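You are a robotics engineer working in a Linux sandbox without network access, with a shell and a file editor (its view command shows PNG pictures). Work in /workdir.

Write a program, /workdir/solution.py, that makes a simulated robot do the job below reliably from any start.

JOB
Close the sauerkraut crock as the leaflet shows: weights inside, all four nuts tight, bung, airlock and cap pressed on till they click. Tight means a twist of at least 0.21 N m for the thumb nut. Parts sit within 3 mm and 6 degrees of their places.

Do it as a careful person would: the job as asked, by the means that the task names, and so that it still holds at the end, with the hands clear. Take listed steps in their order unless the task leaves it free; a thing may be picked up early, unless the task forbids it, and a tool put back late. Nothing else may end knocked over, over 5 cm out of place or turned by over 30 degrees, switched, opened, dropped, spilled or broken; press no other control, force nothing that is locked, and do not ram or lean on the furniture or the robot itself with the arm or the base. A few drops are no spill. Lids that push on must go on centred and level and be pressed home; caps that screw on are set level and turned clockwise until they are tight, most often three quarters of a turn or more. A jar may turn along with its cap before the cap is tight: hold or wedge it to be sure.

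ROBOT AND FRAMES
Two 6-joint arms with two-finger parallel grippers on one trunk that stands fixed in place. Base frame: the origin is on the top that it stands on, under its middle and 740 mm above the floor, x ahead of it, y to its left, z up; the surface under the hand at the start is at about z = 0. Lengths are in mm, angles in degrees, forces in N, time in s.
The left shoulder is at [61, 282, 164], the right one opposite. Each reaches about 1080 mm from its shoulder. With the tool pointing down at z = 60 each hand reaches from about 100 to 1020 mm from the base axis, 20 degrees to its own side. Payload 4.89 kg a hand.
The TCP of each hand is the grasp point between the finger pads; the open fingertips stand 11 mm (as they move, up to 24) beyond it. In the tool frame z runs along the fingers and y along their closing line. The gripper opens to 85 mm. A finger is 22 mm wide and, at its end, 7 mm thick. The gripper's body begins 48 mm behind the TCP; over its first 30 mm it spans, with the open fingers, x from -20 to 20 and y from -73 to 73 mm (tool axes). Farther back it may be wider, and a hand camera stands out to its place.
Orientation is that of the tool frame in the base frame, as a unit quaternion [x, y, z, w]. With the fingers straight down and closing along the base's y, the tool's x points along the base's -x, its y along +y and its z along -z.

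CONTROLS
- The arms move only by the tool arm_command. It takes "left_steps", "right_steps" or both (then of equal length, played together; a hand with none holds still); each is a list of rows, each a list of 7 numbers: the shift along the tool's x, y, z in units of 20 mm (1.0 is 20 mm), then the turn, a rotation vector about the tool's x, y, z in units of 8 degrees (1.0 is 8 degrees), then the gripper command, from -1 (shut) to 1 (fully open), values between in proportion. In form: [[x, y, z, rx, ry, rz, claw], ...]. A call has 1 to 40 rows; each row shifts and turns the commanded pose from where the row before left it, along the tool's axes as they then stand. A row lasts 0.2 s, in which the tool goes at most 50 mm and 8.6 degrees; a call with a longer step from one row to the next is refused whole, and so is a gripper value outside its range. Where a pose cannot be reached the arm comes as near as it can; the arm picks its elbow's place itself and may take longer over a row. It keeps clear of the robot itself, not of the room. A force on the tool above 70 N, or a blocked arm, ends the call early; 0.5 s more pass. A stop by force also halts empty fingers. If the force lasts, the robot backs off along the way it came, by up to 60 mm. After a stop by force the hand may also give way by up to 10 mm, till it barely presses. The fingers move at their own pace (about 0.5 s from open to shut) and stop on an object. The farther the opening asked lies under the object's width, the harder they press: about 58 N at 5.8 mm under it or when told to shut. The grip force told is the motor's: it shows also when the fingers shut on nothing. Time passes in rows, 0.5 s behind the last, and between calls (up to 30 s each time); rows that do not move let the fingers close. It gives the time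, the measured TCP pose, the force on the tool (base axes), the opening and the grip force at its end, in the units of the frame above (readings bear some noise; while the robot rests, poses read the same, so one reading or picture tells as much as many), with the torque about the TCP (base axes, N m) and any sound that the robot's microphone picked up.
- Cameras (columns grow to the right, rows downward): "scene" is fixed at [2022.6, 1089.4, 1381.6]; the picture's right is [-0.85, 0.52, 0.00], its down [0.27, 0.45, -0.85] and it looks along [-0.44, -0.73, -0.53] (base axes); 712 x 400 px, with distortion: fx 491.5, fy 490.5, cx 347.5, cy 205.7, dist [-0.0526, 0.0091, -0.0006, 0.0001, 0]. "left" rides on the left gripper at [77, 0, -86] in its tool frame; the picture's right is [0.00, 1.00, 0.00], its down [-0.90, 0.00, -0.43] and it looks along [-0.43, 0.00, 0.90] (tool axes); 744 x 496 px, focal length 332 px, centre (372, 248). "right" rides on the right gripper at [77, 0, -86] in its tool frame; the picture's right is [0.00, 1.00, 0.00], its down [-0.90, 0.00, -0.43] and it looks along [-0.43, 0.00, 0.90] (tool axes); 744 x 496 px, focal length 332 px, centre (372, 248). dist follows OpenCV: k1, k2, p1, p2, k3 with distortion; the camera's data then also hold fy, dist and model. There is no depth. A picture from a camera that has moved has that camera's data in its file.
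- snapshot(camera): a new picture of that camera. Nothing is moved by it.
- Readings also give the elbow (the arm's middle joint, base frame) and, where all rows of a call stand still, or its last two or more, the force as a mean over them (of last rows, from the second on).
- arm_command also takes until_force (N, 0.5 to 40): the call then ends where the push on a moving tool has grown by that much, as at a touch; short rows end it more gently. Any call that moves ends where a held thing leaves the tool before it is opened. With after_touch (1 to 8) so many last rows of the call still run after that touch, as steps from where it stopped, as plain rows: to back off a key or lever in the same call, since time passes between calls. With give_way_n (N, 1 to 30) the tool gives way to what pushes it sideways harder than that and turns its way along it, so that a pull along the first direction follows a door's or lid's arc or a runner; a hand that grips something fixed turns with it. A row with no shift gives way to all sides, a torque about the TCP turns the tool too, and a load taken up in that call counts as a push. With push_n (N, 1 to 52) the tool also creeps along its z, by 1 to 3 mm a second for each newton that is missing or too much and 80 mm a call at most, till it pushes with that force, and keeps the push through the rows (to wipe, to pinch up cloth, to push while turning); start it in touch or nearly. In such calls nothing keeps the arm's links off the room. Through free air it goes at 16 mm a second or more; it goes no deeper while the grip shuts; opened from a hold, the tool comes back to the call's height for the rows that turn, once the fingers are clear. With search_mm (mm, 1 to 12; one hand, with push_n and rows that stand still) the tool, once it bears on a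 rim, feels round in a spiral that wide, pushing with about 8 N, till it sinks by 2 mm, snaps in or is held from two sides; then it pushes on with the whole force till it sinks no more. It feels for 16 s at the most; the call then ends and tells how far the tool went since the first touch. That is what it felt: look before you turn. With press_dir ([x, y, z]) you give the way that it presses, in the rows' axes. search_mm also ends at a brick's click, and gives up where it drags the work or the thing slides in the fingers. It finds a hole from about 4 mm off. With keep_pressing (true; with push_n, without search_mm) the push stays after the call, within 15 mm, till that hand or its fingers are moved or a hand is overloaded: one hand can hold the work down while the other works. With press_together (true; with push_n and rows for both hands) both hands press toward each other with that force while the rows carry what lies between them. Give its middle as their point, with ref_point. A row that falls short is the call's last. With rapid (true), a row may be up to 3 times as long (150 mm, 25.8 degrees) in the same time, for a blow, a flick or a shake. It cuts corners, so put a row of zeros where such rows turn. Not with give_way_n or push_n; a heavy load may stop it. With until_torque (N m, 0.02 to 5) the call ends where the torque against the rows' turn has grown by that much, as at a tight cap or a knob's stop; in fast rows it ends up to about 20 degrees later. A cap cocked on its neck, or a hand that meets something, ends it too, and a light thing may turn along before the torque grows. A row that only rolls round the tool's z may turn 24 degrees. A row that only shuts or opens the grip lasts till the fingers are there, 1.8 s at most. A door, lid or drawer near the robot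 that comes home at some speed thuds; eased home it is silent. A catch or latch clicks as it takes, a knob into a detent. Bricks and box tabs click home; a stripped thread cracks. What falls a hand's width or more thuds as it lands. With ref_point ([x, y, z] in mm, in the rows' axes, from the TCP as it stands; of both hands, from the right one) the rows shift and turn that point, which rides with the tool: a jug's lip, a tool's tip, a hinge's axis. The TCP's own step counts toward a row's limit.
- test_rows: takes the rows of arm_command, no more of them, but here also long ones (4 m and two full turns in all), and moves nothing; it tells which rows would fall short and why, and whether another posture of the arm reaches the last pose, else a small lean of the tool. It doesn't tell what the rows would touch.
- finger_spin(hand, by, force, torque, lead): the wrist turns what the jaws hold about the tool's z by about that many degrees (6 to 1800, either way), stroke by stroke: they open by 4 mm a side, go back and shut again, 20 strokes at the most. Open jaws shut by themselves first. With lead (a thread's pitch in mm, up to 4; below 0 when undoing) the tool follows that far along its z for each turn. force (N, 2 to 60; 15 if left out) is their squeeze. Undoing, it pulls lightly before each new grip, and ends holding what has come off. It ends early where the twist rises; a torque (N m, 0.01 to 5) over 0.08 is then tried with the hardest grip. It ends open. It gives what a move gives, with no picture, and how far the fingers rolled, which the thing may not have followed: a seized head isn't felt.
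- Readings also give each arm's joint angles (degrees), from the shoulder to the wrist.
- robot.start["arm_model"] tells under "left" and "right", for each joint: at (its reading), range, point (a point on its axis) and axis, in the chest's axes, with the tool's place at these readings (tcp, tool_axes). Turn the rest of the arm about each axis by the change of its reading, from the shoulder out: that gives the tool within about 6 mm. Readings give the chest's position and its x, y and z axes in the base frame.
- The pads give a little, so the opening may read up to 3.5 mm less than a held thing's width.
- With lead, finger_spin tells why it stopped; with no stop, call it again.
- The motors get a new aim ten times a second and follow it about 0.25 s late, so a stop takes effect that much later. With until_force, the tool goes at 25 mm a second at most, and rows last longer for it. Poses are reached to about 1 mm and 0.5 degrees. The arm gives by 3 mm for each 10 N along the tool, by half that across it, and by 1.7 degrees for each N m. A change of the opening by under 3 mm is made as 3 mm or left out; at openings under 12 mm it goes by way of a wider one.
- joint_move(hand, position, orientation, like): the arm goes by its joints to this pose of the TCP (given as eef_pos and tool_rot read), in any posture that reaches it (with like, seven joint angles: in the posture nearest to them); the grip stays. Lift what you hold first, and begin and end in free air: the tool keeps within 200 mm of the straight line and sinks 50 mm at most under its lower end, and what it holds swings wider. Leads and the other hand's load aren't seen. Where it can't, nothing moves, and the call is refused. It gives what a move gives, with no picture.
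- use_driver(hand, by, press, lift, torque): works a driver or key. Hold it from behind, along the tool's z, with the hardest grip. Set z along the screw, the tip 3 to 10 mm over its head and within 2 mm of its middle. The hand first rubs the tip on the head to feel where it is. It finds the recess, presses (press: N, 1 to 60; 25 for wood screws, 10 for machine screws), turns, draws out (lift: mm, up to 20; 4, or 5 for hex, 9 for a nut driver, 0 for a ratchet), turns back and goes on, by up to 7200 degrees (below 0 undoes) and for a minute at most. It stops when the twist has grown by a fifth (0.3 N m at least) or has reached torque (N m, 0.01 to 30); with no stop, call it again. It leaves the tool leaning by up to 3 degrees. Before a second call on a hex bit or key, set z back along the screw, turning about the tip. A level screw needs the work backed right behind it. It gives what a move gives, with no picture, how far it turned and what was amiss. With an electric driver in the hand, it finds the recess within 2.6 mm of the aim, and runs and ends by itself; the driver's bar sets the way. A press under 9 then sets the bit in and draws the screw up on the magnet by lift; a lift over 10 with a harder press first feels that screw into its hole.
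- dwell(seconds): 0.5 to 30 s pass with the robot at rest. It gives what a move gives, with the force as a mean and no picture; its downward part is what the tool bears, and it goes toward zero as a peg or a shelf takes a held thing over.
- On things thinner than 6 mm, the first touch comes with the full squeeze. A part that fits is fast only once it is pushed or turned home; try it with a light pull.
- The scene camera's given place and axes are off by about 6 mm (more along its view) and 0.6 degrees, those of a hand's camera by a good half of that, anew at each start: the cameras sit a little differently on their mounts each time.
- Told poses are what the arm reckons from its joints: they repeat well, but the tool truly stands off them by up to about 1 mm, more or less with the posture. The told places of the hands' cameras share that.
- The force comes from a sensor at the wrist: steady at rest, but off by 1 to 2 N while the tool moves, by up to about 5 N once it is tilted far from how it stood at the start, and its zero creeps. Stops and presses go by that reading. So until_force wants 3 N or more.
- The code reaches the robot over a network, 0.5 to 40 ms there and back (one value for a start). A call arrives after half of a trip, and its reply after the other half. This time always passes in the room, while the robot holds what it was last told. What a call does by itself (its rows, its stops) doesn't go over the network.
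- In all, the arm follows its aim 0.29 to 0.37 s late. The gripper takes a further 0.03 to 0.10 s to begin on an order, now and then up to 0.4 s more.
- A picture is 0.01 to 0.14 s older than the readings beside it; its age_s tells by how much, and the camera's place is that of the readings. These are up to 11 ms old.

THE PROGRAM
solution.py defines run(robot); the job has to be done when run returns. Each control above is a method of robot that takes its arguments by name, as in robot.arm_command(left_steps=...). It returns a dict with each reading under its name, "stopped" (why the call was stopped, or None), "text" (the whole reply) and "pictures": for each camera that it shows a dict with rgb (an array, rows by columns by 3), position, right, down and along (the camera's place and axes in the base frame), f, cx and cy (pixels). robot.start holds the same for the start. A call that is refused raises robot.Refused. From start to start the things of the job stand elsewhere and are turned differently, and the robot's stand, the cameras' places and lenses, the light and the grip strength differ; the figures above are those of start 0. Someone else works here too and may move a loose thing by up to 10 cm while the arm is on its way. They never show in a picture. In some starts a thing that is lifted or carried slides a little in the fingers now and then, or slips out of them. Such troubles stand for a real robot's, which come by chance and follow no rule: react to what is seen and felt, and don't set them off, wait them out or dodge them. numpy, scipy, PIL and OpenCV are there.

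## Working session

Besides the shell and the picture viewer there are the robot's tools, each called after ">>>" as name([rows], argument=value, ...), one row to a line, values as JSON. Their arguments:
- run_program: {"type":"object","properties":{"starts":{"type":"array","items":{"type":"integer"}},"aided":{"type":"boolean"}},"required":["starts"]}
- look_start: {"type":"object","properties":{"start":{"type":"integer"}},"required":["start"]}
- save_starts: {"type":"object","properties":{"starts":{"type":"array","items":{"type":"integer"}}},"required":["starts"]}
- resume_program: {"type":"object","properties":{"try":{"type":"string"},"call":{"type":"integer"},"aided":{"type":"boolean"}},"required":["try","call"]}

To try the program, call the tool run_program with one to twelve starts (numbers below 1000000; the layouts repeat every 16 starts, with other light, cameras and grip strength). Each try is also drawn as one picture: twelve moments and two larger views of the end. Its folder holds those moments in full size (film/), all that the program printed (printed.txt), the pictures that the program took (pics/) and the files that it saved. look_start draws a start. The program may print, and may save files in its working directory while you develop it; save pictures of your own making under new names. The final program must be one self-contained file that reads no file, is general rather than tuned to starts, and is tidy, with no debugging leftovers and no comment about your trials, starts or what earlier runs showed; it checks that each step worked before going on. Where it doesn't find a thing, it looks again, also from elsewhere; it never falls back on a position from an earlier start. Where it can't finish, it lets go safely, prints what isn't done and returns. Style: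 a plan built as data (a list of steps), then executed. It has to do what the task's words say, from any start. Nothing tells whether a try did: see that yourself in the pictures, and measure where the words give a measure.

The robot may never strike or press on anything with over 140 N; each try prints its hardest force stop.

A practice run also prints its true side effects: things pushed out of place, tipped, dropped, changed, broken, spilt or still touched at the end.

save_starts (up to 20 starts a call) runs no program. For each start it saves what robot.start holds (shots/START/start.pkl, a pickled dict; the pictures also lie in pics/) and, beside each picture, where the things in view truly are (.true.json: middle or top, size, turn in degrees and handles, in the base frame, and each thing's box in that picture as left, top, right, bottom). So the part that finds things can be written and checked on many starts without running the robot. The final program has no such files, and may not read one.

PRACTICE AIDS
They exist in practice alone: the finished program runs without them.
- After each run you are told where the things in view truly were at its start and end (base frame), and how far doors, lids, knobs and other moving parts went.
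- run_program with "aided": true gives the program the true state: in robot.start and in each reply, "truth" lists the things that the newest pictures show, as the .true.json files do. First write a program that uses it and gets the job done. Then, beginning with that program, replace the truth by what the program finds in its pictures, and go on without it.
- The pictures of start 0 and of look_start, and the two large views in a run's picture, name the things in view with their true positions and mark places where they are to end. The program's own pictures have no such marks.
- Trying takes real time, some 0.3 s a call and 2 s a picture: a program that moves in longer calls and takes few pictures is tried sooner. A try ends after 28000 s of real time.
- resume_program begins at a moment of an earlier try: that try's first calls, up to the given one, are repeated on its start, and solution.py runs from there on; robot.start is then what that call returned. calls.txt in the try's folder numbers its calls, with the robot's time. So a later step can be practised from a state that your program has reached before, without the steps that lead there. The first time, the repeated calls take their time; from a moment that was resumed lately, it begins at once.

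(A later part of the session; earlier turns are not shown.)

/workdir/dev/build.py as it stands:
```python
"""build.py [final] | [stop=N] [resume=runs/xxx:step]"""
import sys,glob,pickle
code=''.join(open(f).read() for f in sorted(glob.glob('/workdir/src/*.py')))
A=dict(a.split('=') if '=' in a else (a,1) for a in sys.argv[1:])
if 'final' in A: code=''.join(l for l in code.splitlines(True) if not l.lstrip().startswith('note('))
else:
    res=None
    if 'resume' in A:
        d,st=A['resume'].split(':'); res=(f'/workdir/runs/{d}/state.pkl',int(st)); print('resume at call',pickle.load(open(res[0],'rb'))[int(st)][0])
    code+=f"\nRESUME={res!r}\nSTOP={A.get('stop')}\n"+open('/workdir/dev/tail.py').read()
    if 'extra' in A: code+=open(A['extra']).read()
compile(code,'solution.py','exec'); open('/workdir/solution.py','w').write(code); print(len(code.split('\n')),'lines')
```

```bash
cd /workdir; sed -n 1,330p src/70_job.py
```

```text
# ---------------------------------------------------------------- the work

STOCK = (["tray"], ["stand", "weight", "gasket", "lid"], ["cap", "float", "nut", "cup", "bung"])
LEVEL = np.array([6, 6, 6, 0, 0, 10.0])
AWKWARD, DETOUR = 18.0, 4.0
SHOULDER_SWEEP = 186.0
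LEAFLET_EDGE = np.array([17.0, 218.0, 162.0])
LID_TOP = 149.0
TIGHT, SNUG = 0.3, 0.08
PRESSES = (20, 28, 36, 43, 50)


@dataclass(frozen=True, eq=False)
class Place:
    """Where a part belongs in the crock's frame. It is aimed by its base.

    It is let go rest mm above its seat, or at most proud mm higher, and then sinks by drop mm.
    One that fits closely is pushed in first.
    Fingers that press it home are pad mm apart.
    """
    kind: str
    seat: Pose
    base: str
    rest: float = 0.0
    proud: float = 3.5
    drop: float = 0.0
    close: bool = False
    pad: float = 0.0

    @property
    def height(self):
        """The height at which the part stays once it is let go."""
        return self.seat.p[2] + self.rest - self.drop


class Job:
    """The two arms, what they know of the table, and what they can do."""

    def __init__(self, robot):
        self.arms = [Arm(robot, side) for side in ("left", "right")]
        self.active, self.errand, self.grasp, self.failed, self.taken_from = None, None, None, [], {}
        self.crock, self.others, self.fitted, self.surveys, self.calibrated = None, [], {}, 0, False
        self.leaflet = self.leaflet_home = None

    # ------------------------------------------------------------ knowing

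    @property
    def stack(self):
        """The crock and all that is fitted to it."""
        return [self.crock, *self.fitted.values()] if self.crock else []

    @property
    def landmark(self):
        """What shows best of the stack."""
        return next((thing for thing in self.stack if thing.kind == "lid"), self.crock)

    @property
    def top(self):
        things = [thing for thing in self.stack + self.others if thing.kind != "leaflet"]
        return max(thing.pose(thing.shape.skin)[:, 2].max() for thing in things) if self.crock else 300.0

    @property
    def clicked(self):
        return any(arm.clicked for arm in self.arms)

    def bodies(self, without):
        return [thing.body for thing in self.stack if thing is not without]

    def room(self, arm, without=None):
        other = self.arms[arm is self.arms[0]]
        return Room(arm, other, [thing for thing in self.stack + self.others if thing is not without], self.top + 25)

    def seats(self, place):
        """The poses at which a part is let go, one for each turn at which it fits."""
        seat = (self.crock.pose @ place.seat).shifted(place.rest * Z)
        return [seat @ upright(0, 0, 0, yaw) for yaw in np.arange(0, 360, KINDS[place.kind].period or 15)]

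    def nearest_seat(self, place, pose):
        return min(self.seats(place), key=lambda seat: np.linalg.norm(seat.twist_to(pose)[3:]))

    def misfit(self, place, part, height):
        """How far a part is from its place at that height, as a share of what is allowed."""
        seat = self.nearest_seat(place, part.pose)
        shift = part.middle - seat.shifted((height - seat.p[2]) * Z)(part.shape.middle)
        twist = abs(wrap(part.pose.yaw - seat.yaw)) * (KINDS[place.kind].period > 60)
        note(f"  {place.kind}: off by {np.round(shift, 1)}, tilt {part.pose.tilt:.1f}, turn {twist:.1f} ({part.score:.2f})")
        return max(np.linalg.norm(shift[:2]) / 3, abs(shift[2]) / 3.5, part.pose.tilt / 6, twist / 6)

    def mark(self, place, part):
        """Counts a part as fitted."""
        part.pose = self.nearest_seat(place, part.pose).shifted(-place.drop * Z)
        self.fitted[place] = part

    def shift_stack(self, base, pose):
        """Moves the crock and all on it so that one of them comes to this pose."""
        period = KINDS[base.kind].period
        yaw = wrap(pose.yaw - base.pose.yaw, period) if period else 0.0
        change = upright(*pose.p[:2], 0, yaw) @ upright(*-base.pose.p[:2], 0)
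        for thing in self.stack:
            thing.pose = change @ thing.pose

    def track(self, name, views):
        """Corrects the crock's place by how the views show that part of it; a small one only refines the lid's."""
        base, small = next(thing for thing in self.stack if thing.kind == name), bool(KINDS[name].colour)
        if small:
            self.track("lid", views)
        fits = [fit(base.shape, base.pose, views, FLAT, REACHES, self.bodies(base))]
        if fits[0][1] < CLEAR and not small:
            fits += [fit(base.shape, seen.pose, views, FLAT, REACHES, self.bodies(base))
                     for seen in find(name, views, self.others, square(base.pose.p, 200), base.pose.p[2])]
        pose, score = max(fits, key=operator.itemgetter(1))
        note(f"  track {name} {np.round(base.pose.twist_to(pose)[[0, 1, 5]], 1)} ({score:.2f}) {len(fits)}")
        if score > (CLEAR if small else SURE):
            self.shift_stack(base, pose)
        elif not small:
            raise Setback(f"the {name} is not where it was")

    # ------------------------------------------------------------ moving

    def travel(self, arm, goal):
        """Takes a hand over a pose, at a height that clears the crock, with the other hand out of the way."""
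        if self.active not in (None, arm):
            self.park(self.active)
        self.active, room = arm, self.room(arm)
        arm.follow(room.route(room.raised(goal)))

    def park(self, arm):
        arm.follow(self.room(arm).route(pointing((290, 310 * arm.sign, 650))))
        self.active, arm.parked = None, arm.bulk

    def look_from(self, arm, pose):
        self.travel(arm, pose)
        arm.open_wide()
        return arm.look()

    def look_back(self, arm):
        return self.look_from(arm, pointing((420, 220 * arm.sign, 400), 0, 45))

    def approach(self, arm, pose):
        """Looks from above a pose, feels its way down to it and looks again."""
        views = [self.look_from(arm, pose)]
        if arm.feel(pose, 8):
            raise Setback("something is in the way")
        return views + [arm.look()]

    def gaze(self, arm, point, azimuth, slant, distance):
        """A view of a point from about that side."""
        room = self.room(arm)
        poses = [room.raised(arm.gazing(point, azimuth + off, slant, distance)) for off in (0, 15, -15, 30, -30, 60, -60)]
        return self.look_from(arm, min(poses, key=lambda pose: room.cost(pose, FULL_OPENING) + poses.index(pose)))

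    # ------------------------------------------------------------ looking

    def survey(self):
        """Looks over the table and round the crock, each time from other places, and finds everything anew."""
        aside = (0, 1, -1)[self.surveys % 3]
        self.surveys += 1
        back, wide = [], []
        for arm in self.arms:
            back.append(self.look_back(arm))
            wide.append(self.look_from(arm, pointing((500 + 50 * aside, (290 - 70 * abs(aside)) * arm.sign, 410), 25 * aside, 12)))
            self.park(arm)
            if not self.calibrated:
                arm.mount = back[-1].mount = mount_from_fingers(wide[-1])
        self.others = []
        self.find_leaflet(back)
        self.find_crock(wide)
        views = wide + self.walk_round(20 * aside)
        if not self.fitted:
            self.crock.pose = label_side(self.crock.pose, views)
        self.take_stock(views)

    def find_leaflet(self, views):
        seen = choose(find("leaflet", views, [], BACK_OF_TABLE), [])
        if not seen:
            raise Setback("the leaflet is not to be seen")
        self.others = seen + [thing for thing in self.others if thing is not self.leaflet]
        self.leaflet, self.leaflet_home = seen[0], self.leaflet_home or seen[0]
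        note(f"  leaflet {seen[0].pose.p} {seen[0].pose.yaw:.1f} ({seen[0].score:.2f})")

    def find_crock(self, views):
        """Finds the crock; a part that has fallen on it may hide it, and then it counts as unmoved."""
        base = self.landmark
        name, floor = (base.kind, base.pose.p[2]) if base else ("crock", 0.0)
        seen = choose(find(name, views, self.others, floor=floor), [])
        if seen and base:
            self.shift_stack(base, seen[0].pose)
        elif seen:
            self.crock = seen[0]
        elif not base:
            raise Setback("the crock is not to be seen")

    def walk_round(self, aside):
        """Views of the crock from all round; the first time, they show how the cameras truly sit."""
        views = []
        for arm in self.arms:
            own = [self.gaze(arm, self.crock.pose(90 * Z), arm.sign * side + aside, slant, distance)
                   for side, slant, distance in ((170, 42, 320), (110, 30, 270), (45, 42, 320))]
            self.find_crock(own)
            if not self.calibrated:
                arm.mount, self.crock.pose = calibrate(own, self.crock.pose)
                for view in own:
                    view.mount = arm.mount
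                    self.track("crock", [view])
            views += own
        self.calibrated = True
        return views

    def take_stock(self, views):
        """Finds the loose things. A part of the kind last handled may also have fallen on the crock, or into place."""
        place = self.errand
        for names in STOCK:
            known = self.stack + self.others
            wanted = [name for name in names if sum(thing.kind == name for thing in known) < KINDS[name].count]
            seen = [thing for name in wanted for thing in find(name, views, known)]
            if place and place.kind in wanted:
                for floor in (place.height, LID_TOP if self.landmark.kind == "lid" else place.height + 20):
                    seen += find(place.kind, views, self.others, square(self.crock.pose.p, 110), floor, self.stack)
            self.others += choose(seen, self.others + [thing for thing in self.stack if thing.kind in ("crock", *wanted)])
        for part in list(self.others):
            if place and place not in self.fitted and part.kind == place.kind and self.misfit(place, part, place.height) < 2:
                self.others.remove(part)
                self.mark(place, part)

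    def recognise(self, part, views):
        """Finds a loose part again in close views, also if it has been moved."""
        known = [thing for thing in self.stack + self.others if thing is not part]
        if part.pose.p[2] > 60:
            seen, least = refit(part.kind, part.pose, views, LOOSE, solids(known)), CLEAR
        else:
            unmoved = settle(part.kind, [part.pose], views, solids(known))
            seen, least = max([unmoved, *find(part.kind, views, known, square(part.middle, 140))], key=score_of), SURE
        note(f"  recognised {seen.pose.p} tilt {seen.pose.tilt:.0f} ({seen.score:.2f})")
        if seen.score < least:
            self.others.remove(part)
            raise Setback(f"the {part.kind} is not where it was")
        part.pose, part.score = seen.pose, seen.score

    def inspect(self, place):
        """The part at a place as it shows from two sides, and whether it sits there."""
        part, arm = self.fitted[place], self.active or self.arms[0]
        views = [self.gaze(arm, part.middle, arm.sign * side, 30, 190) for side in (165, 75)]
        self.track(place.base, views)
        guesses = [part.pose @ upright(0, 0, 0, yaw) for yaw in ((0, 20, 40) if place.kind == "nut" else (0,))]
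        seen = settle(place.kind, guesses, views, self.bodies(part), LEVEL)
        return seen, self.misfit(place, seen, part.pose.p[2]) < 1 and seen.score > KINDS[place.kind].sure

    def confirm(self, place):
        """Checks that a part which has been fastened is home."""
        self.fitted[place].pose.p[2] = place.seat.p[2]
        if not self.inspect(place)[1]:
            raise Setback(f"the {place.kind} is not home")

    # ------------------------------------------------------------ handling

    def plan_grasp(self, part, seats, at=None):
        """The cost and the handiest grasp with either arm, were the part at that pose."""
        moved = Thing(part.kind, at) if at else part
        return min((best_grasp(self.room(arm, part), moved, seats, self.failed) for arm in self.arms), key=first_of)

    def plan_detour(self, part, seats):
        """The cost, the grasp and the poses for first laying a part down better, on the spot or where the lid lay."""
        tilt, plans = min(90, round(part.pose.tilt)), [(np.inf, None, None)]
        for spot in (part.middle, self.taken_from["lid"]):
            rests = [lying(part.shape, tilt, azimuth, spot, floor_under(spot, self.others)) for azimuth in range(0, 360, 45)]
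            onward = [(self.plan_grasp(part, seats, rest)[0], rest) for rest in rests]
            for later, rest in sorted(onward, key=first_of)[:3]:
                poses = [rest @ upright(0, 0, 0, yaw) for yaw in range(0, 360, 15)]
                first, grasp = self.plan_grasp(part, poses)
                plans.append((first + later + DETOUR, grasp, poses))
        return min(plans, key=first_of)

    def fetch(self, place):
        """Takes a loose part for this place after a close look at it. One that lies badly is first laid better."""
        for _ in range(5):
            parts = [thing for thing in self.others if thing.kind == place.kind]
            if not parts:
                raise Setback(f"no {place.kind} is to be seen")
            part, seats = max(parts, key=lambda thing: thing.score + thing.pose.p[2] / 100), self.seats(place)
            plans = [(*self.plan_grasp(part, seats), seats)]
            if plans[0][0] > AWKWARD and KINDS[part.kind].colour:
                plans.append(self.plan_detour(part, seats))
            note(f"  costs {[round(float(plan[0]), 1) for plan in plans]}")
            _, grasp, goals = min(plans, key=first_of)
            if grasp is None:
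                raise Setback(f"the {place.kind} cannot be taken as it lies")
            self.failed.append(grasp)
            self.recognise(part, self.approach(grasp.arm, grasp.hover))
            self.failed.pop()
            _, grasp = best_grasp(self.room(grasp.arm, part), part, goals, self.failed, near=grasp)
            if grasp:
                arm = self.take(grasp)
                if goals is seats:
                    return arm
                self.set_down(arm, best_seat(self.room(arm), part.kind, arm.hold, goals)[1], Z)
        raise Setback(f"the {place.kind} keeps looking different")

    def take(self, grasp):
        """Grips a part, sees how it sits in the fingers and lifts it."""
        arm, part, grip = grasp.arm, grasp.part, KINDS[grasp.part.kind].grip
        self.grasp = grasp
        self.failed.append(grasp)
        arm.glide(grasp.hover)
        arm.grip(grip.opening)
        if arm.feel(grasp.pose, 5, shift=4) and np.linalg.norm(arm.pose.p - grasp.pose.p) > 2:
            raise Setback(f"the fingers met something on their way to the {part.kind}")
        arm.grip(grip.squeeze)
        if not arm.grips(part) or arm.width > grip.width + 3:
            arm.grip(grip.opening)
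            raise Setback(f"the fingers missed the {part.kind}")
        self.others.remove(part)
        self.taken_from.setdefault(part.kind, part.pose.p)
        view = arm.look()
        arm.held, arm.hold = part, part.pose.inv() @ view.tool
        arm.see_hold(view, [(FLAT, Pose()), (LOOSE, Pose())], REACHES)
        if arm.feel(grasp.pose.shifted(20 * grasp.way), 20):
            self.others.append(self.let_go(arm, grasp.way))
            raise Setback(f"the {part.kind} is stuck")
        self.failed.pop()
        arm.glide(grasp.hover, 10)
        return arm

    def let_go(self, arm, way=Z):
        """Opens the fingers a little and draws back; gives the part, with the pose at which it was left."""
        part, arm.held = arm.held, None
        part.pose = arm.measured @ arm.hold.inv()
        arm.grip(KINDS[part.kind].grip.opening)
        arm.glide(arm.pose.shifted(HOVER * way), 12)
        return part
```

```bash
cd /workdir; sed -n 331,500p src/70_job.py; cat src/80_plan.py dev/tail.py
```

```text
    def set_down(self, arm, pose, way):
        """Brings a held part to a pose of the tool along a way, and lets go where it rests."""
        hover = pose.shifted(HOVER * way)
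        if not alike(arm.pose, pose, 3):
            self.travel(arm, hover)
            if not arm.feel(hover, 5):
                arm.feel(pose.shifted(-4 * Z), 4, shift=3)
        self.others.append(self.let_go(arm, way))

    def aim(self, arm, place):
        """Brings a held part over its place, sees how both stand, and gives the tool's pose for letting go."""
        part = arm.held
        cost, pose = best_seat(self.room(arm), part.kind, arm.hold, self.seats(place))
        if cost == np.inf:
            raise Setback(f"the {part.kind} cannot reach its place as it is held")
        hover = pose.shifted((self.top + 14 - (pose @ arm.hold.inv()).p[2]) * Z)
        self.travel(arm, hover.shifted(40 * Z - 35 * hover.R[:, 0]))
        views = [arm.look()]
        arm.glide(hover)
        views.append(arm.look())
        if not arm.see_hold(views[-1], [(SINKING, Pose()), (IN_HAND, arm.pose)], (12, *REACHES)):
            raise Setback(f"the {part.kind} sits badly in the fingers")
        for view in views:
            view.load = [(part.shape, view.tool @ arm.hold.inv())]
        self.track(place.base, views)
        held = arm.pose @ arm.hold.inv()
        goal = self.nearest_seat(place, held)
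        arm.glide(goal.shifted((held.p[2] - goal.p[2]) * Z) @ arm.hold, 10)
        return goal @ arm.hold

    def install(self, place):
        """Fetches a part, feels it into its place and lets go."""
        arm = self.fetch(place)
        for hand in self.arms:
            hand.clicked = False
        goal = self.aim(arm, place)
        touched = arm.feel(goal.shifted(8 * Z), 4, shift=3) or arm.feel(goal.shifted(-5 * Z), 4, shift=2)
        note(f"  touch at {arm.measured.p - goal.p}")
        if touched and place.close:
            arm.push(10)
        note(f"  pushed to {arm.measured.p[2] - goal.p[2]:.1f}")
        if touched and arm.measured.p[2] > goal.p[2] + place.proud - 0.5:
            arm.push(10, search_mm=3)
            note(f"  searched to {arm.measured.p - goal.p}")
        if not touched or not -6 < arm.measured.p[2] - goal.p[2] < place.proud:
            raise Setback(f"the {place.kind} does not go to its place")
        self.mark(place, self.let_go(arm))

    def reach_down(self, place, low, opening):
        """Brings an empty, upright hand over a fitted part; gives its pose with the fingertips low mm up the part."""
        part = self.fitted[place]

        def poses():
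            return [pointing(part.pose.p + (low + finger_reach(opening)) * Z, yaw) for yaw in range(0, 360, 30)]

        options = [(room.cost(pose, opening) + (room.arm is not self.active), room.arm, index)
                   for room in (self.room(arm, part) for arm in self.arms) for index, pose in enumerate(poses())]
        cost, arm, index = min(options, key=first_of)
        if cost == np.inf:
            raise Setback(f"the {place.kind} is out of reach")
        self.track(place.kind if place.pad else place.base, self.approach(arm, poses()[index].shifted(45 * Z)))
        arm.glide(poses()[index].shifted(45 * Z))
        arm.grip(opening)
        return arm, poses()[index]

    def turn_nut(self, place, by, torque):
        """Screws a nut down by so many degrees at most; tells how far it went and whether it met the torque."""
        nut, grip = self.fitted[place], KINDS["nut"].grip
        arm, pose = self.reach_down(place, grip.lows[0], grip.opening)
        if arm.feel(pose, 5, shift=4) and arm.measured.p[2] > pose.p[2] + 3:
            raise Setback("the fingers met something on their way to the nut")
        rolled, met = arm.spin(by, torque)
        nut.pose.p[2] = max(place.seat.p[2], nut.pose.p[2] - rolled / 360)
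        print(f"  nut turned by {rolled:.0f} degrees" + f", to {torque} N m" * met)
        arm.grip(grip.opening + 4)
        arm.glide(arm.pose.shifted(HOVER * Z))
        return rolled, met

    def slide_leaflet(self, goal):
        """Pushes the leaflet along its length toward a point, with shut fingertips against its edge."""
        for _ in range(3):
            leaflet = self.leaflet
            by = leaflet.pose.inv()(goal)[1]
            arm = self.arms[int(by > 0)]
            first, last = (leaflet.pose @ pointing(LEAFLET_EDGE * [1, arm.sign, 1] + y * Y, 0, 40) for y in (14 * arm.sign, by))
            note(f"  slide by {by:.0f} costs {self.room(arm).cost(first, 0):.1f} {self.room(arm, leaflet).cost(last, 0):.1f}")
            if abs(by) < 10 or self.room(arm).cost(first, 0) + self.room(arm, leaflet).cost(last, 0) == np.inf:
                return
            self.travel(arm, first.shifted(HOVER * Z))
            arm.grip(0)
            if not arm.feel(first, 5):
                arm.feel(last, 15)
                arm.glide(arm.pose.shifted(14 * arm.sign * leaflet.pose.R[:, 1]))
            arm.glide(arm.pose.shifted(HOVER * (X + Z)))
            self.find_leaflet([self.look_back(arm)])

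    def recover(self):
        """Lets go safely, and takes both hands out of the way."""
        arm = self.active
        if arm and arm.held:
            self.set_down(arm, self.grasp.pose, self.grasp.way)
        if arm:
            arm.play([arm.pose.shifted(5 * Z)])
            self.park(arm)

    # ------------------------------------------------------------ the steps

    def make_room(self):
        """Slides the leaflet aside if it stands so close to a shoulder that the upper arm would sweep it along."""
        edges = self.leaflet.pose(self.leaflet.shape.points)
        left, right = (np.linalg.norm((edges - arm.chain.points[0])[:, :2], axis=1).min() for arm in self.arms)
        if min(left, right) < SHOULDER_SWEEP:
            shift = SHOULDER_SWEEP + 25 - min(left, right)
            self.slide_leaflet(self.leaflet.pose(np.copysign(shift, left - right) * Y))

    def restore_leaflet(self):
        self.slide_leaflet(self.leaflet_home.pose.p)
        if gap(self.leaflet, self.leaflet_home) > 45:
            raise Setback("the leaflet is not back in its place")

    def put(self, place):
        """Sets a part at its place, unless it is there, and sets it anew if it sits badly."""
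        if place is not self.errand:
            self.errand, self.failed = place, []
        for _ in range(3):
            if place not in self.fitted:
                self.install(place)
            seen, sits = self.inspect(place)
            if sits:
                return
            del self.fitted[place]
            if seen.score < CLEAR:
                break
            self.others.append(seen)
        raise Setback(f"the {place.kind} is not at its place")

    def start_nut(self, place):
        """Sets a nut on its stud and runs it most of the way down."""
        self.put(place)
        self.turn_nut(place, 360 * (self.fitted[place].pose.p[2] - place.seat.p[2] - 1.5), SNUG)

    def tighten(self, places):
        """Tightens the nuts crosswise, round after round, until none of them gives any more."""
        for _ in range(4):
            results = [self.turn_nut(place, 1400, TIGHT) for place in places]
            if all(met and rolled < 30 for rolled, met in results):
                break
        else:
            raise Setback("the nuts do not stay tight")
        for place in places:
            self.confirm(place)

    def press_on(self, place):
        """Sets a part at its place and presses it home with the fingertips, harder and harder till it clicks."""
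        self.put(place)
        if not self.clicked:
            arm, pose = self.reach_down(place, self.fitted[place].shape.bounds[1, 2], place.pad)
            if not arm.feel(pose.shifted(-8 * Z), 4, shift=3):
                raise Setback(f"the fingers missed the {place.kind}")
            note(f"  met it at {arm.measured.p[2] - pose.p[2]:.1f}")
            if arm.measured.p[2] > pose.p[2] + 6:
                del self.fitted[place]
                raise Setback(f"the {place.kind} stands too high to be pressed")
            for force in itertools.takewhile(lambda _: not self.clicked, PRESSES):
                arm.push(force)
            arm.play(line(arm.pose, pose.shifted(HOVER * Z), 20))
        self.confirm(place)
        print("  it clicked home" if self.clicked else f"  no click was heard, but it is home after {PRESSES[-1]} N")


# ---------------------------------------------------------------- the plan

WEIGHTS = [Place("weight", upright(0, 0, 88, yaw), "crock") for yaw in (0, 180)]
GASKET = Place("gasket", upright(0, 0, 130), "crock", rest=2.5, drop=2.5)
LID = Place("lid", upright(0, 0, 137), "crock")
NUTS = [Place("nut", Pose(stud + LID_TOP * Z), "lid", rest=6, proud=2.2, close=True) for stud in STUDS]
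BUNG = Place("bung", upright(0, 0, 154), "lid", rest=2.5, close=True, pad=12)
CUP = Place("cup", upright(0, 0, 157), "lid", rest=2, close=True, pad=23)
FLOAT = Place("float", upright(0, 0, 195), "cup", rest=14.5, drop=14.5)
CAP = Place("cap", upright(0, 0, 223), "cup", rest=1.5, close=True, pad=16)

PLAN = [
    ("find the crock and its parts", Job.survey),
    ("slide the leaflet out of the arms' way", Job.make_room),
    *[(f"put weight {n} in the crock", Job.put, place) for n, place in enumerate(WEIGHTS, 1)],
    ("lay the gasket on the rim", Job.put, GASKET),
    ("set the lid over the studs", Job.put, LID),
    *[(f"start nut {n} on its stud", Job.start_nut, place) for n, place in enumerate(NUTS, 1)],
    ("tighten the four nuts", Job.tighten, NUTS),
    ("press the bung into the lid", Job.press_on, BUNG),
    ("press the airlock cup into the bung", Job.press_on, CUP),
    ("put the float in the cup", Job.put, FLOAT),
    ("press the cap onto the cup", Job.press_on, CAP),
    ("slide the leaflet back", Job.restore_leaflet),
]
ATTEMPTS = 5


def carry_out(job, name, action, *arguments):
    """Does one step, looking again after each setback; tells whether it got done."""
    print(name)
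    for attempt in range(ATTEMPTS):
        try:
            if attempt:
                job.recover()
                if action is not Job.survey:
                    job.survey()
            action(job, *arguments)
            return True
        except Setback as setback:
            print(f"  setback: {setback}")
    return False


def run(robot):
    job = Job(robot)
    undone = list(itertools.dropwhile(lambda step: carry_out(job, *step), PLAN))
    with contextlib.suppress(Setback):
        job.recover()
    print("NOT DONE: " + "; ".join(name for name, *_ in undone) if undone else "The crock is closed.")


# ---- dev tail
import pickle, time, traceback, os
np.set_printoptions(suppress=True,precision=1,linewidth=200)
PLACES=[*WEIGHTS,GASKET,LID,*NUTS,BUNG,CUP,FLOAT,CAP]
class Spy:
    def __init__(s,robot,n=0):
        s.r,s.start,s.Refused,s.n,s.f,s.truth,s.t=robot,robot.start,robot.Refused,n,open('trace.txt','w'),{},0
        s.views=[]; s.note(robot.start)
    def note(s,r):
        for t in r.get('truth') or []:
            L=s.truth.setdefault(t['name'],[]); key=(tuple(t['centre']),t.get('tilt'))
            if not any(np.abs(np.array(c)-t['centre']).max()<1.5 and abs((ti or 0)-(t.get('tilt') or 0))<2 for c,ti in L):
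                L.append(key); s.f.write(f"      T {t['name']} {t['centre']} yaw {t.get('yaw')} tilt {t.get('tilt')} z {t.get('foot_top_z')}\n")
    def __getattr__(s,name):
        def call(**kw):
            r=getattr(s.r,name)(**kw); s.n+=1; s.t=r.get('time',s.t)
            side='left' if 'left_steps' in kw or 'left' in (kw.get('hand'),kw.get('camera')) else 'right'
            opts={k:(len(v) if k.endswith('steps') else v) for k,v in kw.items() if k not in('hand','press_dir')}
            extra=[l for l in r['text'].split('\n') if l.strip() and not l.startswith(('left','right','chest','time','truth'))]
            if name=='snapshot': s.f.write(f"{s.n} snap {side}\n")
            else: s.f.write(f"{s.n} t={s.t} {name[:6]} {opts} p={r[side+'_eef_pos']} w={r[side+'_width']} g={r[side+'_gripper_force']} F={r[side+'_ft_force']} {' | '.join(extra)[:170]}\n")
            s.note(r); s.f.flush()
            return r
        return call
def pk(p): return (p.p,p.R)
def dump(job):
    return dict(arms=[dict(mount=pk(a.mount),camera=pk(a.camera),parked=a.parked,opening=a.opening) for a in job.arms],
        start={k:job.arms[0].robot.start0[k] for k in ('arm_model','chest position','chest axes')},
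        active=job.arms.index(job.active) if job.active else None,surveys=job.surveys,calibrated=job.calibrated,taken=job.taken_from,home=job.leaflet_home and pk(job.leaflet_home.pose),
        crock=job.crock and pk(job.crock.pose),others=[(t.kind,pk(t.pose),t.score) for t in job.others],
        fitted=[(PLACES.index(p),pk(t.pose)) for p,t in job.fitted.items()])
def restore(spy,d):
    st=dict(spy.start); st.update(d['start']); st['pictures']={s:spy.snapshot(camera=s)['pictures'][s] for s in ('left','right')}
    spy.start=spy.start0=st; job=Job(spy)
    for a,e in zip(job.arms,d['arms']): a.mount,a.camera,a.parked,a.opening=Pose(*e['mount']),Pose(*e['camera']),e['parked'],e['opening']
    job.active=None if d['active'] is None else job.arms[d['active']]; job.surveys,job.calibrated=d['surveys'],d['calibrated']
    job.crock=Thing('crock',Pose(*d['crock'])); job.others=[Thing(k,Pose(*p),sc) for k,p,sc in d['others']]
    job.fitted={PLACES[i]:Thing(PLACES[i].kind,Pose(*p)) for i,p in d['fitted']}
    job.taken_from=d.get('taken') or {'lid':[p[0] for k,p,sc in pickle.load(open(RESUME[0],'rb'))[1][1]['others'] if k=='lid'][0]}
    job.leaflet=[t for t in job.others if t.kind=='leaflet'][0]; job.leaflet_home=Thing('leaflet',Pose(*d['home'])) if d.get('home') else job.leaflet
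    return job
_look=Arm.look
def look(arm):
    v=_look(arm); arm.robot.views.append((arm.robot.n,arm.side,pk(v.told),pk(v.mount),pk(v.tool),v.width,arm.held and (arm.held.kind,pk(arm.hold)))); return v
Arm.look=look
_print=print
def run(robot):
    global print,note
    first=0; T0=time.time()
    if RESUME:
        S=pickle.load(open(RESUME[0],'rb')); first=RESUME[1]; n,d=S[first]
        spy=Spy(robot,n); job=restore(spy,d)
    else:
        spy=Spy(robot); spy.start0=spy.start; job=Job(spy)
    def print(*a):
        if any(k in str(a[0]) for k in ('setback','Trace','OK','FAILED')): _print(f'[{spy.n}]',str(a[0])[-500:],*a[1:])
        spy.f.write('>> '+' '.join(map(str,a))+'\n')
    def note(a): spy.f.write('>> '+a+'\n')
    S={}; ok=True
    try:
        for i,step in list(enumerate(PLAN))[first:STOP]:
            S[i]=(spy.n,dump(job)); pickle.dump(S,open('state.pkl','wb'))
            spy.f.write(f'==== step {i} at call {spy.n}\n')
            ok=carry_out(job,*step)
            if i==0:
                spy.f.write(str([Pose().twist_to(a.mount) for a in job.arms])+'\n')
                for t in job.stack+job.others: spy.f.write(f'   S {t.kind} {t.pose(t.shape.bounds.mean(0)) if t.kind!="leaflet" else t.pose.p} yaw {t.pose.yaw:.0f} tilt {t.pose.tilt:.0f} {t.score:.2f}\n')
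            if not ok: break
        S[i+1]=(spy.n,dump(job)); pickle.dump(S,open('state.pkl','wb'))
        job.recover()
    except Exception:
        print(traceback.format_exc()); ok=False
    pickle.dump(spy.views,open('views.pkl','wb'))
    print('OK' if ok else 'FAILED',f'sim {spy.t:.0f} real {time.time()-T0:.0f} calls {spy.n}')
```

```bash
cd /workdir; python3 dev/build.py extra=dev/x_mischief.py
```

```text
1764 lines
```

>>> run_program(starts=[48,53,54,57,61,63,50,59], aided=true)

```text
start 48: the program ran to its end; ended at 957 s after 439 calls; force stops 0; side effects: none; picture: runs/025_start48/film.png
truly, at the start (base frame, mm): kraut crock middle [522.0, 48.0, 81.0], turned 89.0 degrees; stoneware weight middle [460.0, -96.0, 22.0], turned 26.0 degrees; stoneware weight middle [639.0, -316.0, 22.0], turned 90.0 degrees; crock gasket middle [482.0, -297.0, 16.0], turned 90.0 degrees; crock lid middle [618.0, -151.0, 19.0], turned 90.0 degrees; airlock float middle [446.0, 423.0, 20.0], turned -143.0 degrees; thumb nut middle [654.0, 282.0, 14.0], turned -9.0 degrees; thumb nut middle [401.0, 55.0, 10.0], turned 144.0 degrees; thumb nut middle [646.0, 4.0, 10.0], turned -59.0 degrees; thumb nut middle [546.0, 276.0, 14.0], turned -44.0 degrees; rubber bung middle [445.0, 202.0, 16.0], turned 22.0 degrees; airlock cup middle [531.0, 345.0, 21.0], turned -153.0 degrees; airlock cap middle [647.0, 381.0, 10.0], turned 90.0 degrees; lid tray middle [552.0, -225.0, 6.0], turned 90.0 degrees; airlock tray middle [557.0, 341.0, 13.0], turned 90.0 degrees; crock leaflet middle [201.0, 46.0, 133.0], turned 96.0 degrees
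truly, at the end (base frame, mm): kraut crock middle [521.0, 48.0, 81.0], turned 88.0 degrees; stoneware weight middle [460.0, -97.0, 22.0], turned 26.0 degrees; stoneware weight middle [639.0, -316.0, 22.0], turned 90.0 degrees; crock gasket middle [522.0, 47.0, 134.0], turned 133.0 degrees; crock lid middle [522.0, 47.0, 152.0], turned 88.0 degrees; thumb nut middle [579.0, -13.0, 165.0], turned -32.0 degrees; thumb nut middle [582.0, 106.0, 165.0], turned 149.0 degrees; thumb nut middle [460.0, -10.0, 165.0], turned -152.0 degrees; thumb nut middle [464.0, 109.0, 165.0], turned -92.0 degrees; rubber bung middle [522.0, 47.0, 166.0], turned 47.0 degrees; airlock cup middle [522.0, 47.0, 195.0], turned 136.0 degrees; airlock cap middle [522.0, 47.0, 229.0], turned 59.0 degrees
[69]   setback: the lid slipped out of the fingers
[439] OK sim 957 real 1587 calls 439

start 53: the program ran to its end; ended at 1298 s after 569 calls; force stops 0; side effects: none; picture: runs/025_start53/film.png
truly, at the start (base frame, mm): kraut crock middle [439.0, 87.0, 81.0], turned 2.0 degrees; stoneware weight middle [457.0, -96.0, 22.0], turned 90.0 degrees; stoneware weight middle [646.0, -282.0, 22.0], turned 90.0 degrees; crock gasket middle [489.0, -263.0, 16.0], turned 90.0 degrees; crock lid middle [624.0, -117.0, 19.0], turned 90.0 degrees; airlock float middle [418.0, 454.0, 20.0], turned 117.0 degrees; thumb nut middle [641.0, 173.0, 10.0], turned 115.0 degrees; thumb nut middle [510.0, 235.0, 14.0], turned 117.0 degrees; thumb nut middle [493.0, 292.0, 14.0], turned -167.0 degrees; thumb nut middle [422.0, 335.0, 14.0], turned -24.0 degrees; rubber bung middle [366.0, 399.0, 14.0], turned 92.0 degrees; airlock cup middle [567.0, 453.0, 21.0], turned -49.0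 degrees; airlock cap middle [649.0, 417.0, 10.0], turned 88.0 degrees; lid tray middle [559.0, -192.0, 6.0], turned 90.0 degrees; airlock tray middle [557.0, 380.0, 13.0], turned 88.0 degrees; crock leaflet middle [182.0, 44.0, 133.0], turned 90.0 degrees
truly, at the end (base frame, mm): kraut crock middle [439.0, 87.0, 81.0], turned 1.0 degrees; stoneware weight middle [457.0, -96.0, 22.0], turned 90.0 degrees; stoneware weight middle [646.0, -282.0, 22.0], turned 90.0 degrees; crock gasket middle [440.0, 87.0, 134.0], turned 132.0 degrees; crock lid middle [438.0, 88.0, 152.0], turned 91.0 degrees; thumb nut middle [500.0, 29.0, 165.0], turned 121.0 degrees; thumb nut middle [497.0, 148.0, 165.0], turned 62.0 degrees; thumb nut middle [381.0, 26.0, 165.0], turned -179.0 degrees; thumb nut middle [378.0, 145.0, 165.0], turned 62.0 degrees; rubber bung middle [438.0, 88.0, 166.0], turned 99.0 degrees; airlock cup middle [438.0, 88.0, 195.0], turned -114.0 degrees; airlock cap middle [438.0, 88.0, 229.0], turned 75.0 degrees
[262]   setback: the fingers missed the bung
[310]   setback: the bung is not where it was
[385]   setback: the cup is not where it was
[429]   setback: the cup does not go to its place
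[569] OK sim 1298 real 2123 calls 569

start 54: the program ran to its end; ended at 829 s after 377 calls; force stops 0; side effects: none; picture: runs/025_start54/film.png
truly, at the start (base frame, mm): kraut crock middle [521.0, 0.0, 81.0], turned 87.0 degrees; stoneware weight middle [454.0, -176.0, 22.0], turned 92.0 degrees; stoneware weight middle [650.0, -356.0, 22.0], turned 92.0 degrees; crock gasket middle [492.0, -342.0, 16.0], turned 92.0 degrees; crock lid middle [622.0, -191.0, 19.0], turned 92.0 degrees; airlock float middle [481.0, 397.0, 20.0], turned 43.0 degrees; thumb nut middle [642.0, 7.0, 10.0], turned -62.0 degrees; thumb nut middle [629.0, 193.0, 14.0], turned -45.0 degrees; thumb nut middle [515.0, 154.0, 14.0], turned 100.0 degrees; thumb nut middle [520.0, 221.0, 14.0], turned 52.0 degrees; rubber bung middle [451.0, 204.0, 16.0], turned 120.0 degrees; airlock cup middle [436.0, 257.0, 21.0], turned -23.0 degrees; airlock cap middle [639.0, 336.0, 10.0], turned 90.0 degrees; lid tray middle [560.0, -268.0, 6.0], turned 92.0 degrees; airlock tray middle [549.0, 297.0, 13.0], turned 90.0 degrees; crock leaflet middle [184.0, 22.0, 133.0], turned 87.0 degrees
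truly, at the end (base frame, mm): kraut crock middle [521.0, 0.0, 81.0], turned 87.0 degrees; stoneware weight middle [454.0, -176.0, 22.0], turned 92.0 degrees; stoneware weight middle [650.0, -356.0, 22.0], turned 92.0 degrees; crock gasket middle [522.0, 0.0, 134.0], turned 132.0 degrees; crock lid middle [521.0, 0.0, 152.0], turned 87.0 degrees; thumb nut middle [583.0, 57.0, 165.0], turned -153.0 degrees; thumb nut middle [577.0, -62.0, 165.0], turned -93.0 degrees; thumb nut middle [464.0, 62.0, 165.0], turned 149.0 degrees; thumb nut middle [459.0, -56.0, 165.0], turned -33.0 degrees; rubber bung middle [521.0, 0.0, 166.0], turned 177.0 degrees; airlock cup middle [521.0, 0.0, 195.0], turned -126.0 degrees; airlock cap middle [521.0, 0.0, 229.0], turned 57.0 degrees
[377] OK sim 830 real 1461 calls 377

start 57: the program ran to its end; ended at 939 s after 419 calls; force stops 0; side effects: none; picture: runs/025_start57/film.png
truly, at the start (base frame, mm): kraut crock middle [422.0, 87.0, 81.0], turned 94.0 degrees; stoneware weight middle [453.0, -145.0, 22.0], turned 94.0 degrees; stoneware weight middle [657.0, -314.0, 22.0], turned 94.0 degrees; crock gasket middle [499.0, -309.0, 16.0], turned 94.0 degrees; crock lid middle [622.0, -151.0, 19.0], turned 94.0 degrees; airlock float middle [430.0, 345.0, 20.0], turned -171.0 degrees; thumb nut middle [474.0, 204.0, 14.0], turned -96.0 degrees; thumb nut middle [588.0, 172.0, 13.0], turned -152.0 degrees; thumb nut middle [528.0, 221.0, 14.0], turned -36.0 degrees; thumb nut middle [459.0, 446.0, 14.0], turned -106.0 degrees; rubber bung middle [378.0, 305.0, 12.0], turned 67.0 degrees; airlock cup middle [537.0, 466.0, 21.0], turned -88.0 degrees; airlock cap middle [640.0, 395.0, 10.0],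 turned 90.0 degrees; lid tray middle [563.0, -231.0, 6.0], turned 94.0 degrees; crock leaflet middle [201.0, 101.0, 133.0], turned 96.0 degrees; airlock tray middle [550.0, 355.0, 13.0], turned 90.0 degrees
truly, at the end (base frame, mm): kraut crock middle [422.0, 87.0, 81.0], turned 94.0 degrees; stoneware weight middle [453.0, -145.0, 22.0], turned 94.0 degrees; stoneware weight middle [657.0, -314.0, 22.0], turned 94.0 degrees; crock gasket middle [421.0, 86.0, 134.0], turned 126.0 degrees; crock lid middle [422.0, 86.0, 152.0], turned 94.0 degrees; thumb nut middle [367.0, 23.0, 165.0], turned -87.0 degrees; thumb nut middle [477.0, 150.0, 165.0], turned -90.0 degrees; thumb nut middle [486.0, 32.0, 165.0], turned -86.0 degrees; thumb nut middle [358.0, 142.0, 165.0], turned 94.0 degrees; rubber bung middle [422.0, 86.0, 166.0], turned 33.0 degrees; airlock cup middle [422.0, 86.0, 195.0], turned 130.0 degrees; airlock cap middle [422.0, 86.0, 229.0], turned 35.0 degrees
[137]   setback: the fingers missed the nut
[419] OK sim 938 real 1593 calls 419

start 61: the program ran to its end; ended at 981 s after 438 calls; force stops 0; side effects: none; picture: runs/025_start61/film.png
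truly, at the start (base frame, mm): kraut crock middle [496.0, 33.0, 81.0], turned 93.0 degrees; stoneware weight middle [457.0, -192.0, 22.0], turned 140.0 degrees; stoneware weight middle [631.0, -385.0, 22.0], turned 83.0 degrees; crock gasket middle [477.0, -348.0, 16.0], turned 83.0 degrees; crock lid middle [630.0, -219.0, 19.0], turned 83.0 degrees; airlock float middle [587.0, 387.0, 20.0], turned 92.0 degrees; thumb nut middle [655.0, 80.0, 10.0], turned 160.0 degrees; thumb nut middle [607.0, 182.0, 14.0], turned 145.0 degrees; thumb nut middle [641.0, -53.0, 10.0], turned 169.0 degrees; thumb nut middle [392.0, 339.0, 14.0], turned 101.0 degrees; rubber bung middle [386.0, 245.0, 16.0], turned 23.0 degrees; airlock cup middle [533.0, 361.0, 21.0], turned -24.0 degrees; airlock cap middle [632.0, 347.0, 10.0], turned 76.0 degrees; lid tray middle [556.0, -285.0, 6.0], turned 83.0 degrees; airlock tray middle [535.0, 329.0, 13.0], turned 76.0 degrees; crock leaflet middle [203.0, 7.0, 133.0], turned 85.0 degrees
truly, at the end (base frame, mm): kraut crock middle [496.0, 33.0, 81.0], turned 94.0 degrees; stoneware weight middle [457.0, -192.0, 22.0], turned 140.0 degrees; stoneware weight middle [631.0, -385.0, 22.0], turned 83.0 degrees; crock gasket middle [496.0, 32.0, 134.0], turned 132.0 degrees; crock lid middle [496.0, 33.0, 152.0], turned 94.0 degrees; thumb nut middle [559.0, -23.0, 165.0], turned 153.0 degrees; thumb nut middle [433.0, 88.0, 165.0], turned 93.0 degrees; thumb nut middle [440.0, -30.0, 165.0], turned 93.0 degrees; thumb nut middle [551.0, 96.0, 171.0], turned 93.0 degrees; rubber bung middle [496.0, 33.0, 166.0], turned -5.0 degrees; airlock cup middle [496.0, 33.0, 195.0], turned 56.0 degrees; airlock cap middle [496.0, 33.0, 229.0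], turned 66.0 degrees
[179]   setback: the fingers missed the nut
[237]   setback: the nut is not where it was
[438] OK sim 981 real 1666 calls 438

start 63: the program ran to its end; ended at 1186 s after 471 calls; force stops 0; side effects: none; picture: runs/025_start63/film.png
truly, at the start (base frame, mm): kraut crock middle [471.0, -36.0, 81.0], turned 61.0 degrees; stoneware weight middle [457.0, -225.0, 22.0], turned 89.0 degrees; stoneware weight middle [645.0, -413.0, 22.0], turned 89.0 degrees; crock gasket middle [487.0, -393.0, 16.0], turned 89.0 degrees; crock lid middle [625.0, -248.0, 19.0], turned 89.0 degrees; airlock float middle [518.0, 193.0, 20.0], turned 11.0 degrees; thumb nut middle [637.0, -76.0, 10.0], turned 0.0 degrees; thumb nut middle [654.0, 158.0, 14.0], turned -20.0 degrees; thumb nut middle [522.0, 102.0, 15.0], turned -57.0 degrees; thumb nut middle [416.0, 186.0, 14.0], turned 73.0 degrees; rubber bung middle [470.0, 165.0, 16.0], turned 90.0 degrees; airlock cup middle [459.0, 353.0, 21.0], turned -27.0 degrees; airlock cap middle [640.0, 295.0, 10.0], turned 90.0 degrees; airlock tray middle [550.0, 255.0, 13.0], turned 90.0 degrees; lid tray middle [558.0, -322.0, 6.0], turned 89.0 degrees; crock leaflet middle [204.0, 45.0, 133.0], turned 87.0 degrees
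truly, at the end (base frame, mm): kraut crock middle [471.0, -35.0, 81.0], turned 62.0 degrees; stoneware weight middle [457.0, -225.0, 22.0], turned 89.0 degrees; stoneware weight middle [645.0, -413.0, 22.0], turned 89.0 degrees; crock gasket middle [471.0, -36.0, 134.0], turned 127.0 degrees; crock lid middle [469.0, -36.0, 152.0], turned 152.0 degrees; thumb nut middle [552.0, -11.0, 165.0], turned 62.0 degrees; thumb nut middle [391.0, -59.0, 165.0], turned -58.0 degrees; thumb nut middle [495.0, -116.0, 165.0], turned -60.0 degrees; thumb nut middle [447.0, 45.0, 165.0], turned 61.0 degrees; rubber bung middle [469.0, -36.0, 166.0], turned 63.0 degrees; airlock cup middle [469.0, -36.0, 195.0], turned -70.0 degrees; airlock cap middle [469.0, -36.0, 229.0], turned 17.0 degrees
[356]   setback: the float keeps looking different
[471] OK sim 1186 real 2034 calls 471

start 50: the program ran to its end; ended at 793 s after 369 calls; force stops 0; side effects: none; picture: runs/025_start50/film.png
truly, at the start (base frame, mm): kraut crock middle [510.0, 16.0, 81.0], turned 9.0 degrees; stoneware weight middle [450.0, -192.0, 22.0], turned 166.0 degrees; stoneware weight middle [657.0, -347.0, 22.0], turned 94.0 degrees; crock gasket middle [498.0, -341.0, 16.0], turned 94.0 degrees; crock lid middle [622.0, -184.0, 19.0], turned 94.0 degrees; airlock float middle [567.0, 252.0, 20.0], turned 121.0 degrees; thumb nut middle [649.0, 89.0, 10.0], turned 102.0 degrees; thumb nut middle [638.0, 218.0, 14.0], turned -174.0 degrees; thumb nut middle [555.0, 169.0, 14.0], turned -163.0 degrees; thumb nut middle [630.0, 399.0, 14.0], turned 3.0 degrees; rubber bung middle [353.0, 200.0, 12.0], turned -51.0 degrees; airlock cup middle [466.0, 376.0, 21.0], turned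 -37.0 degrees; airlock cap middle [665.0, 343.0, 10.0], turned 88.0 degrees; lid tray middle [563.0, -264.0, 6.0], turned 94.0 degrees; airlock tray middle [574.0, 306.0, 13.0], turned 88.0 degrees; crock leaflet middle [208.0, -69.0, 133.0], turned 99.0 degrees
truly, at the end (base frame, mm): kraut crock middle [510.0, 16.0, 81.0], turned 10.0 degrees; stoneware weight middle [450.0, -192.0, 22.0], turned 166.0 degrees; stoneware weight middle [657.0, -347.0, 22.0], turned 94.0 degrees; crock gasket middle [510.0, 15.0, 134.0], turned 124.0 degrees; crock lid middle [511.0, 16.0, 152.0], turned 100.0 degrees; airlock float middle [511.0, 16.0, 211.0], turned 98.0 degrees; thumb nut middle [579.0, -33.0, 165.0], turned 129.0 degrees; thumb nut middle [462.0, -53.0, 165.0], turned -171.0 degrees; thumb nut middle [442.0, 64.0, 165.0], turned 70.0 degrees; thumb nut middle [559.0, 84.0, 165.0], turned 10.0 degrees; rubber bung middle [511.0, 16.0, 166.0], turned -74.0 degrees; airlock cup middle [511.0, 16.0, 195.0], turned 123.0 degrees; airlock cap middle [511.0, 16.0, 229.0], turned 55.0 degrees
[369] OK sim 794 real 1367 calls 369

start 59: the program ran to its end; ended at 884 s after 400 calls; force stops 0; side effects: none; picture: runs/025_start59/film.png
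truly, at the start (base frame, mm): kraut crock middle [561.0, 119.0, 81.0], turned 27.0 degrees; stoneware weight middle [459.0, -59.0, 22.0], turned -177.0 degrees; stoneware weight middle [654.0, -253.0, 22.0], turned 93.0 degrees; crock gasket middle [496.0, -243.0, 16.0], turned 93.0 degrees; crock lid middle [624.0, -89.0, 19.0], turned 93.0 degrees; airlock float middle [438.0, 481.0, 20.0], turned -71.0 degrees; thumb nut middle [621.0, 305.0, 14.0], turned -81.0 degrees; thumb nut middle [640.0, 360.0, 14.0], turned 107.0 degrees; thumb nut middle [479.0, 318.0, 14.0], turned -6.0 degrees; thumb nut middle [551.0, 392.0, 14.0], turned -73.0 degrees; rubber bung middle [411.0, 269.0, 16.0], turned -159.0 degrees; airlock cup middle [494.0, 512.0, 21.0], turned 168.0 degrees; airlock cap middle [640.0, 445.0, 10.0], turned 90.0 degrees; airlock tray middle [550.0, 405.0, 13.0], turned 90.0 degrees; lid tray middle [562.0, -167.0, 6.0], turned 93.0 degrees; crock leaflet middle [200.0, 97.0, 133.0], turned 89.0 degrees
truly, at the end (base frame, mm): kraut crock middle [561.0, 118.0, 81.0], turned 26.0 degrees; stoneware weight middle [459.0, -59.0, 22.0], turned -177.0 degrees; stoneware weight middle [654.0, -253.0, 22.0], turned 93.0 degrees; crock gasket middle [562.0, 117.0, 134.0], turned 130.0 degrees; crock lid middle [561.0, 118.0, 152.0], turned 116.0 degrees; airlock float middle [560.0, 118.0, 211.0], turned 171.0 degrees; thumb nut middle [481.0, 145.0, 165.0], turned -94.0 degrees; thumb nut middle [640.0, 91.0, 165.0], turned 86.0 degrees; thumb nut middle [588.0, 198.0, 165.0], turned -97.0 degrees; thumb nut middle [534.0, 39.0, 165.0], turned -154.0 degrees; rubber bung middle [561.0, 118.0, 166.0], turned -148.0 degrees; airlock cup middle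 [561.0, 118.0, 195.0], turned 136.0 degrees; airlock cap middle [561.0, 118.0, 229.0], turned 12.0 degrees
[400] OK sim 884 real 1514 calls 400
```

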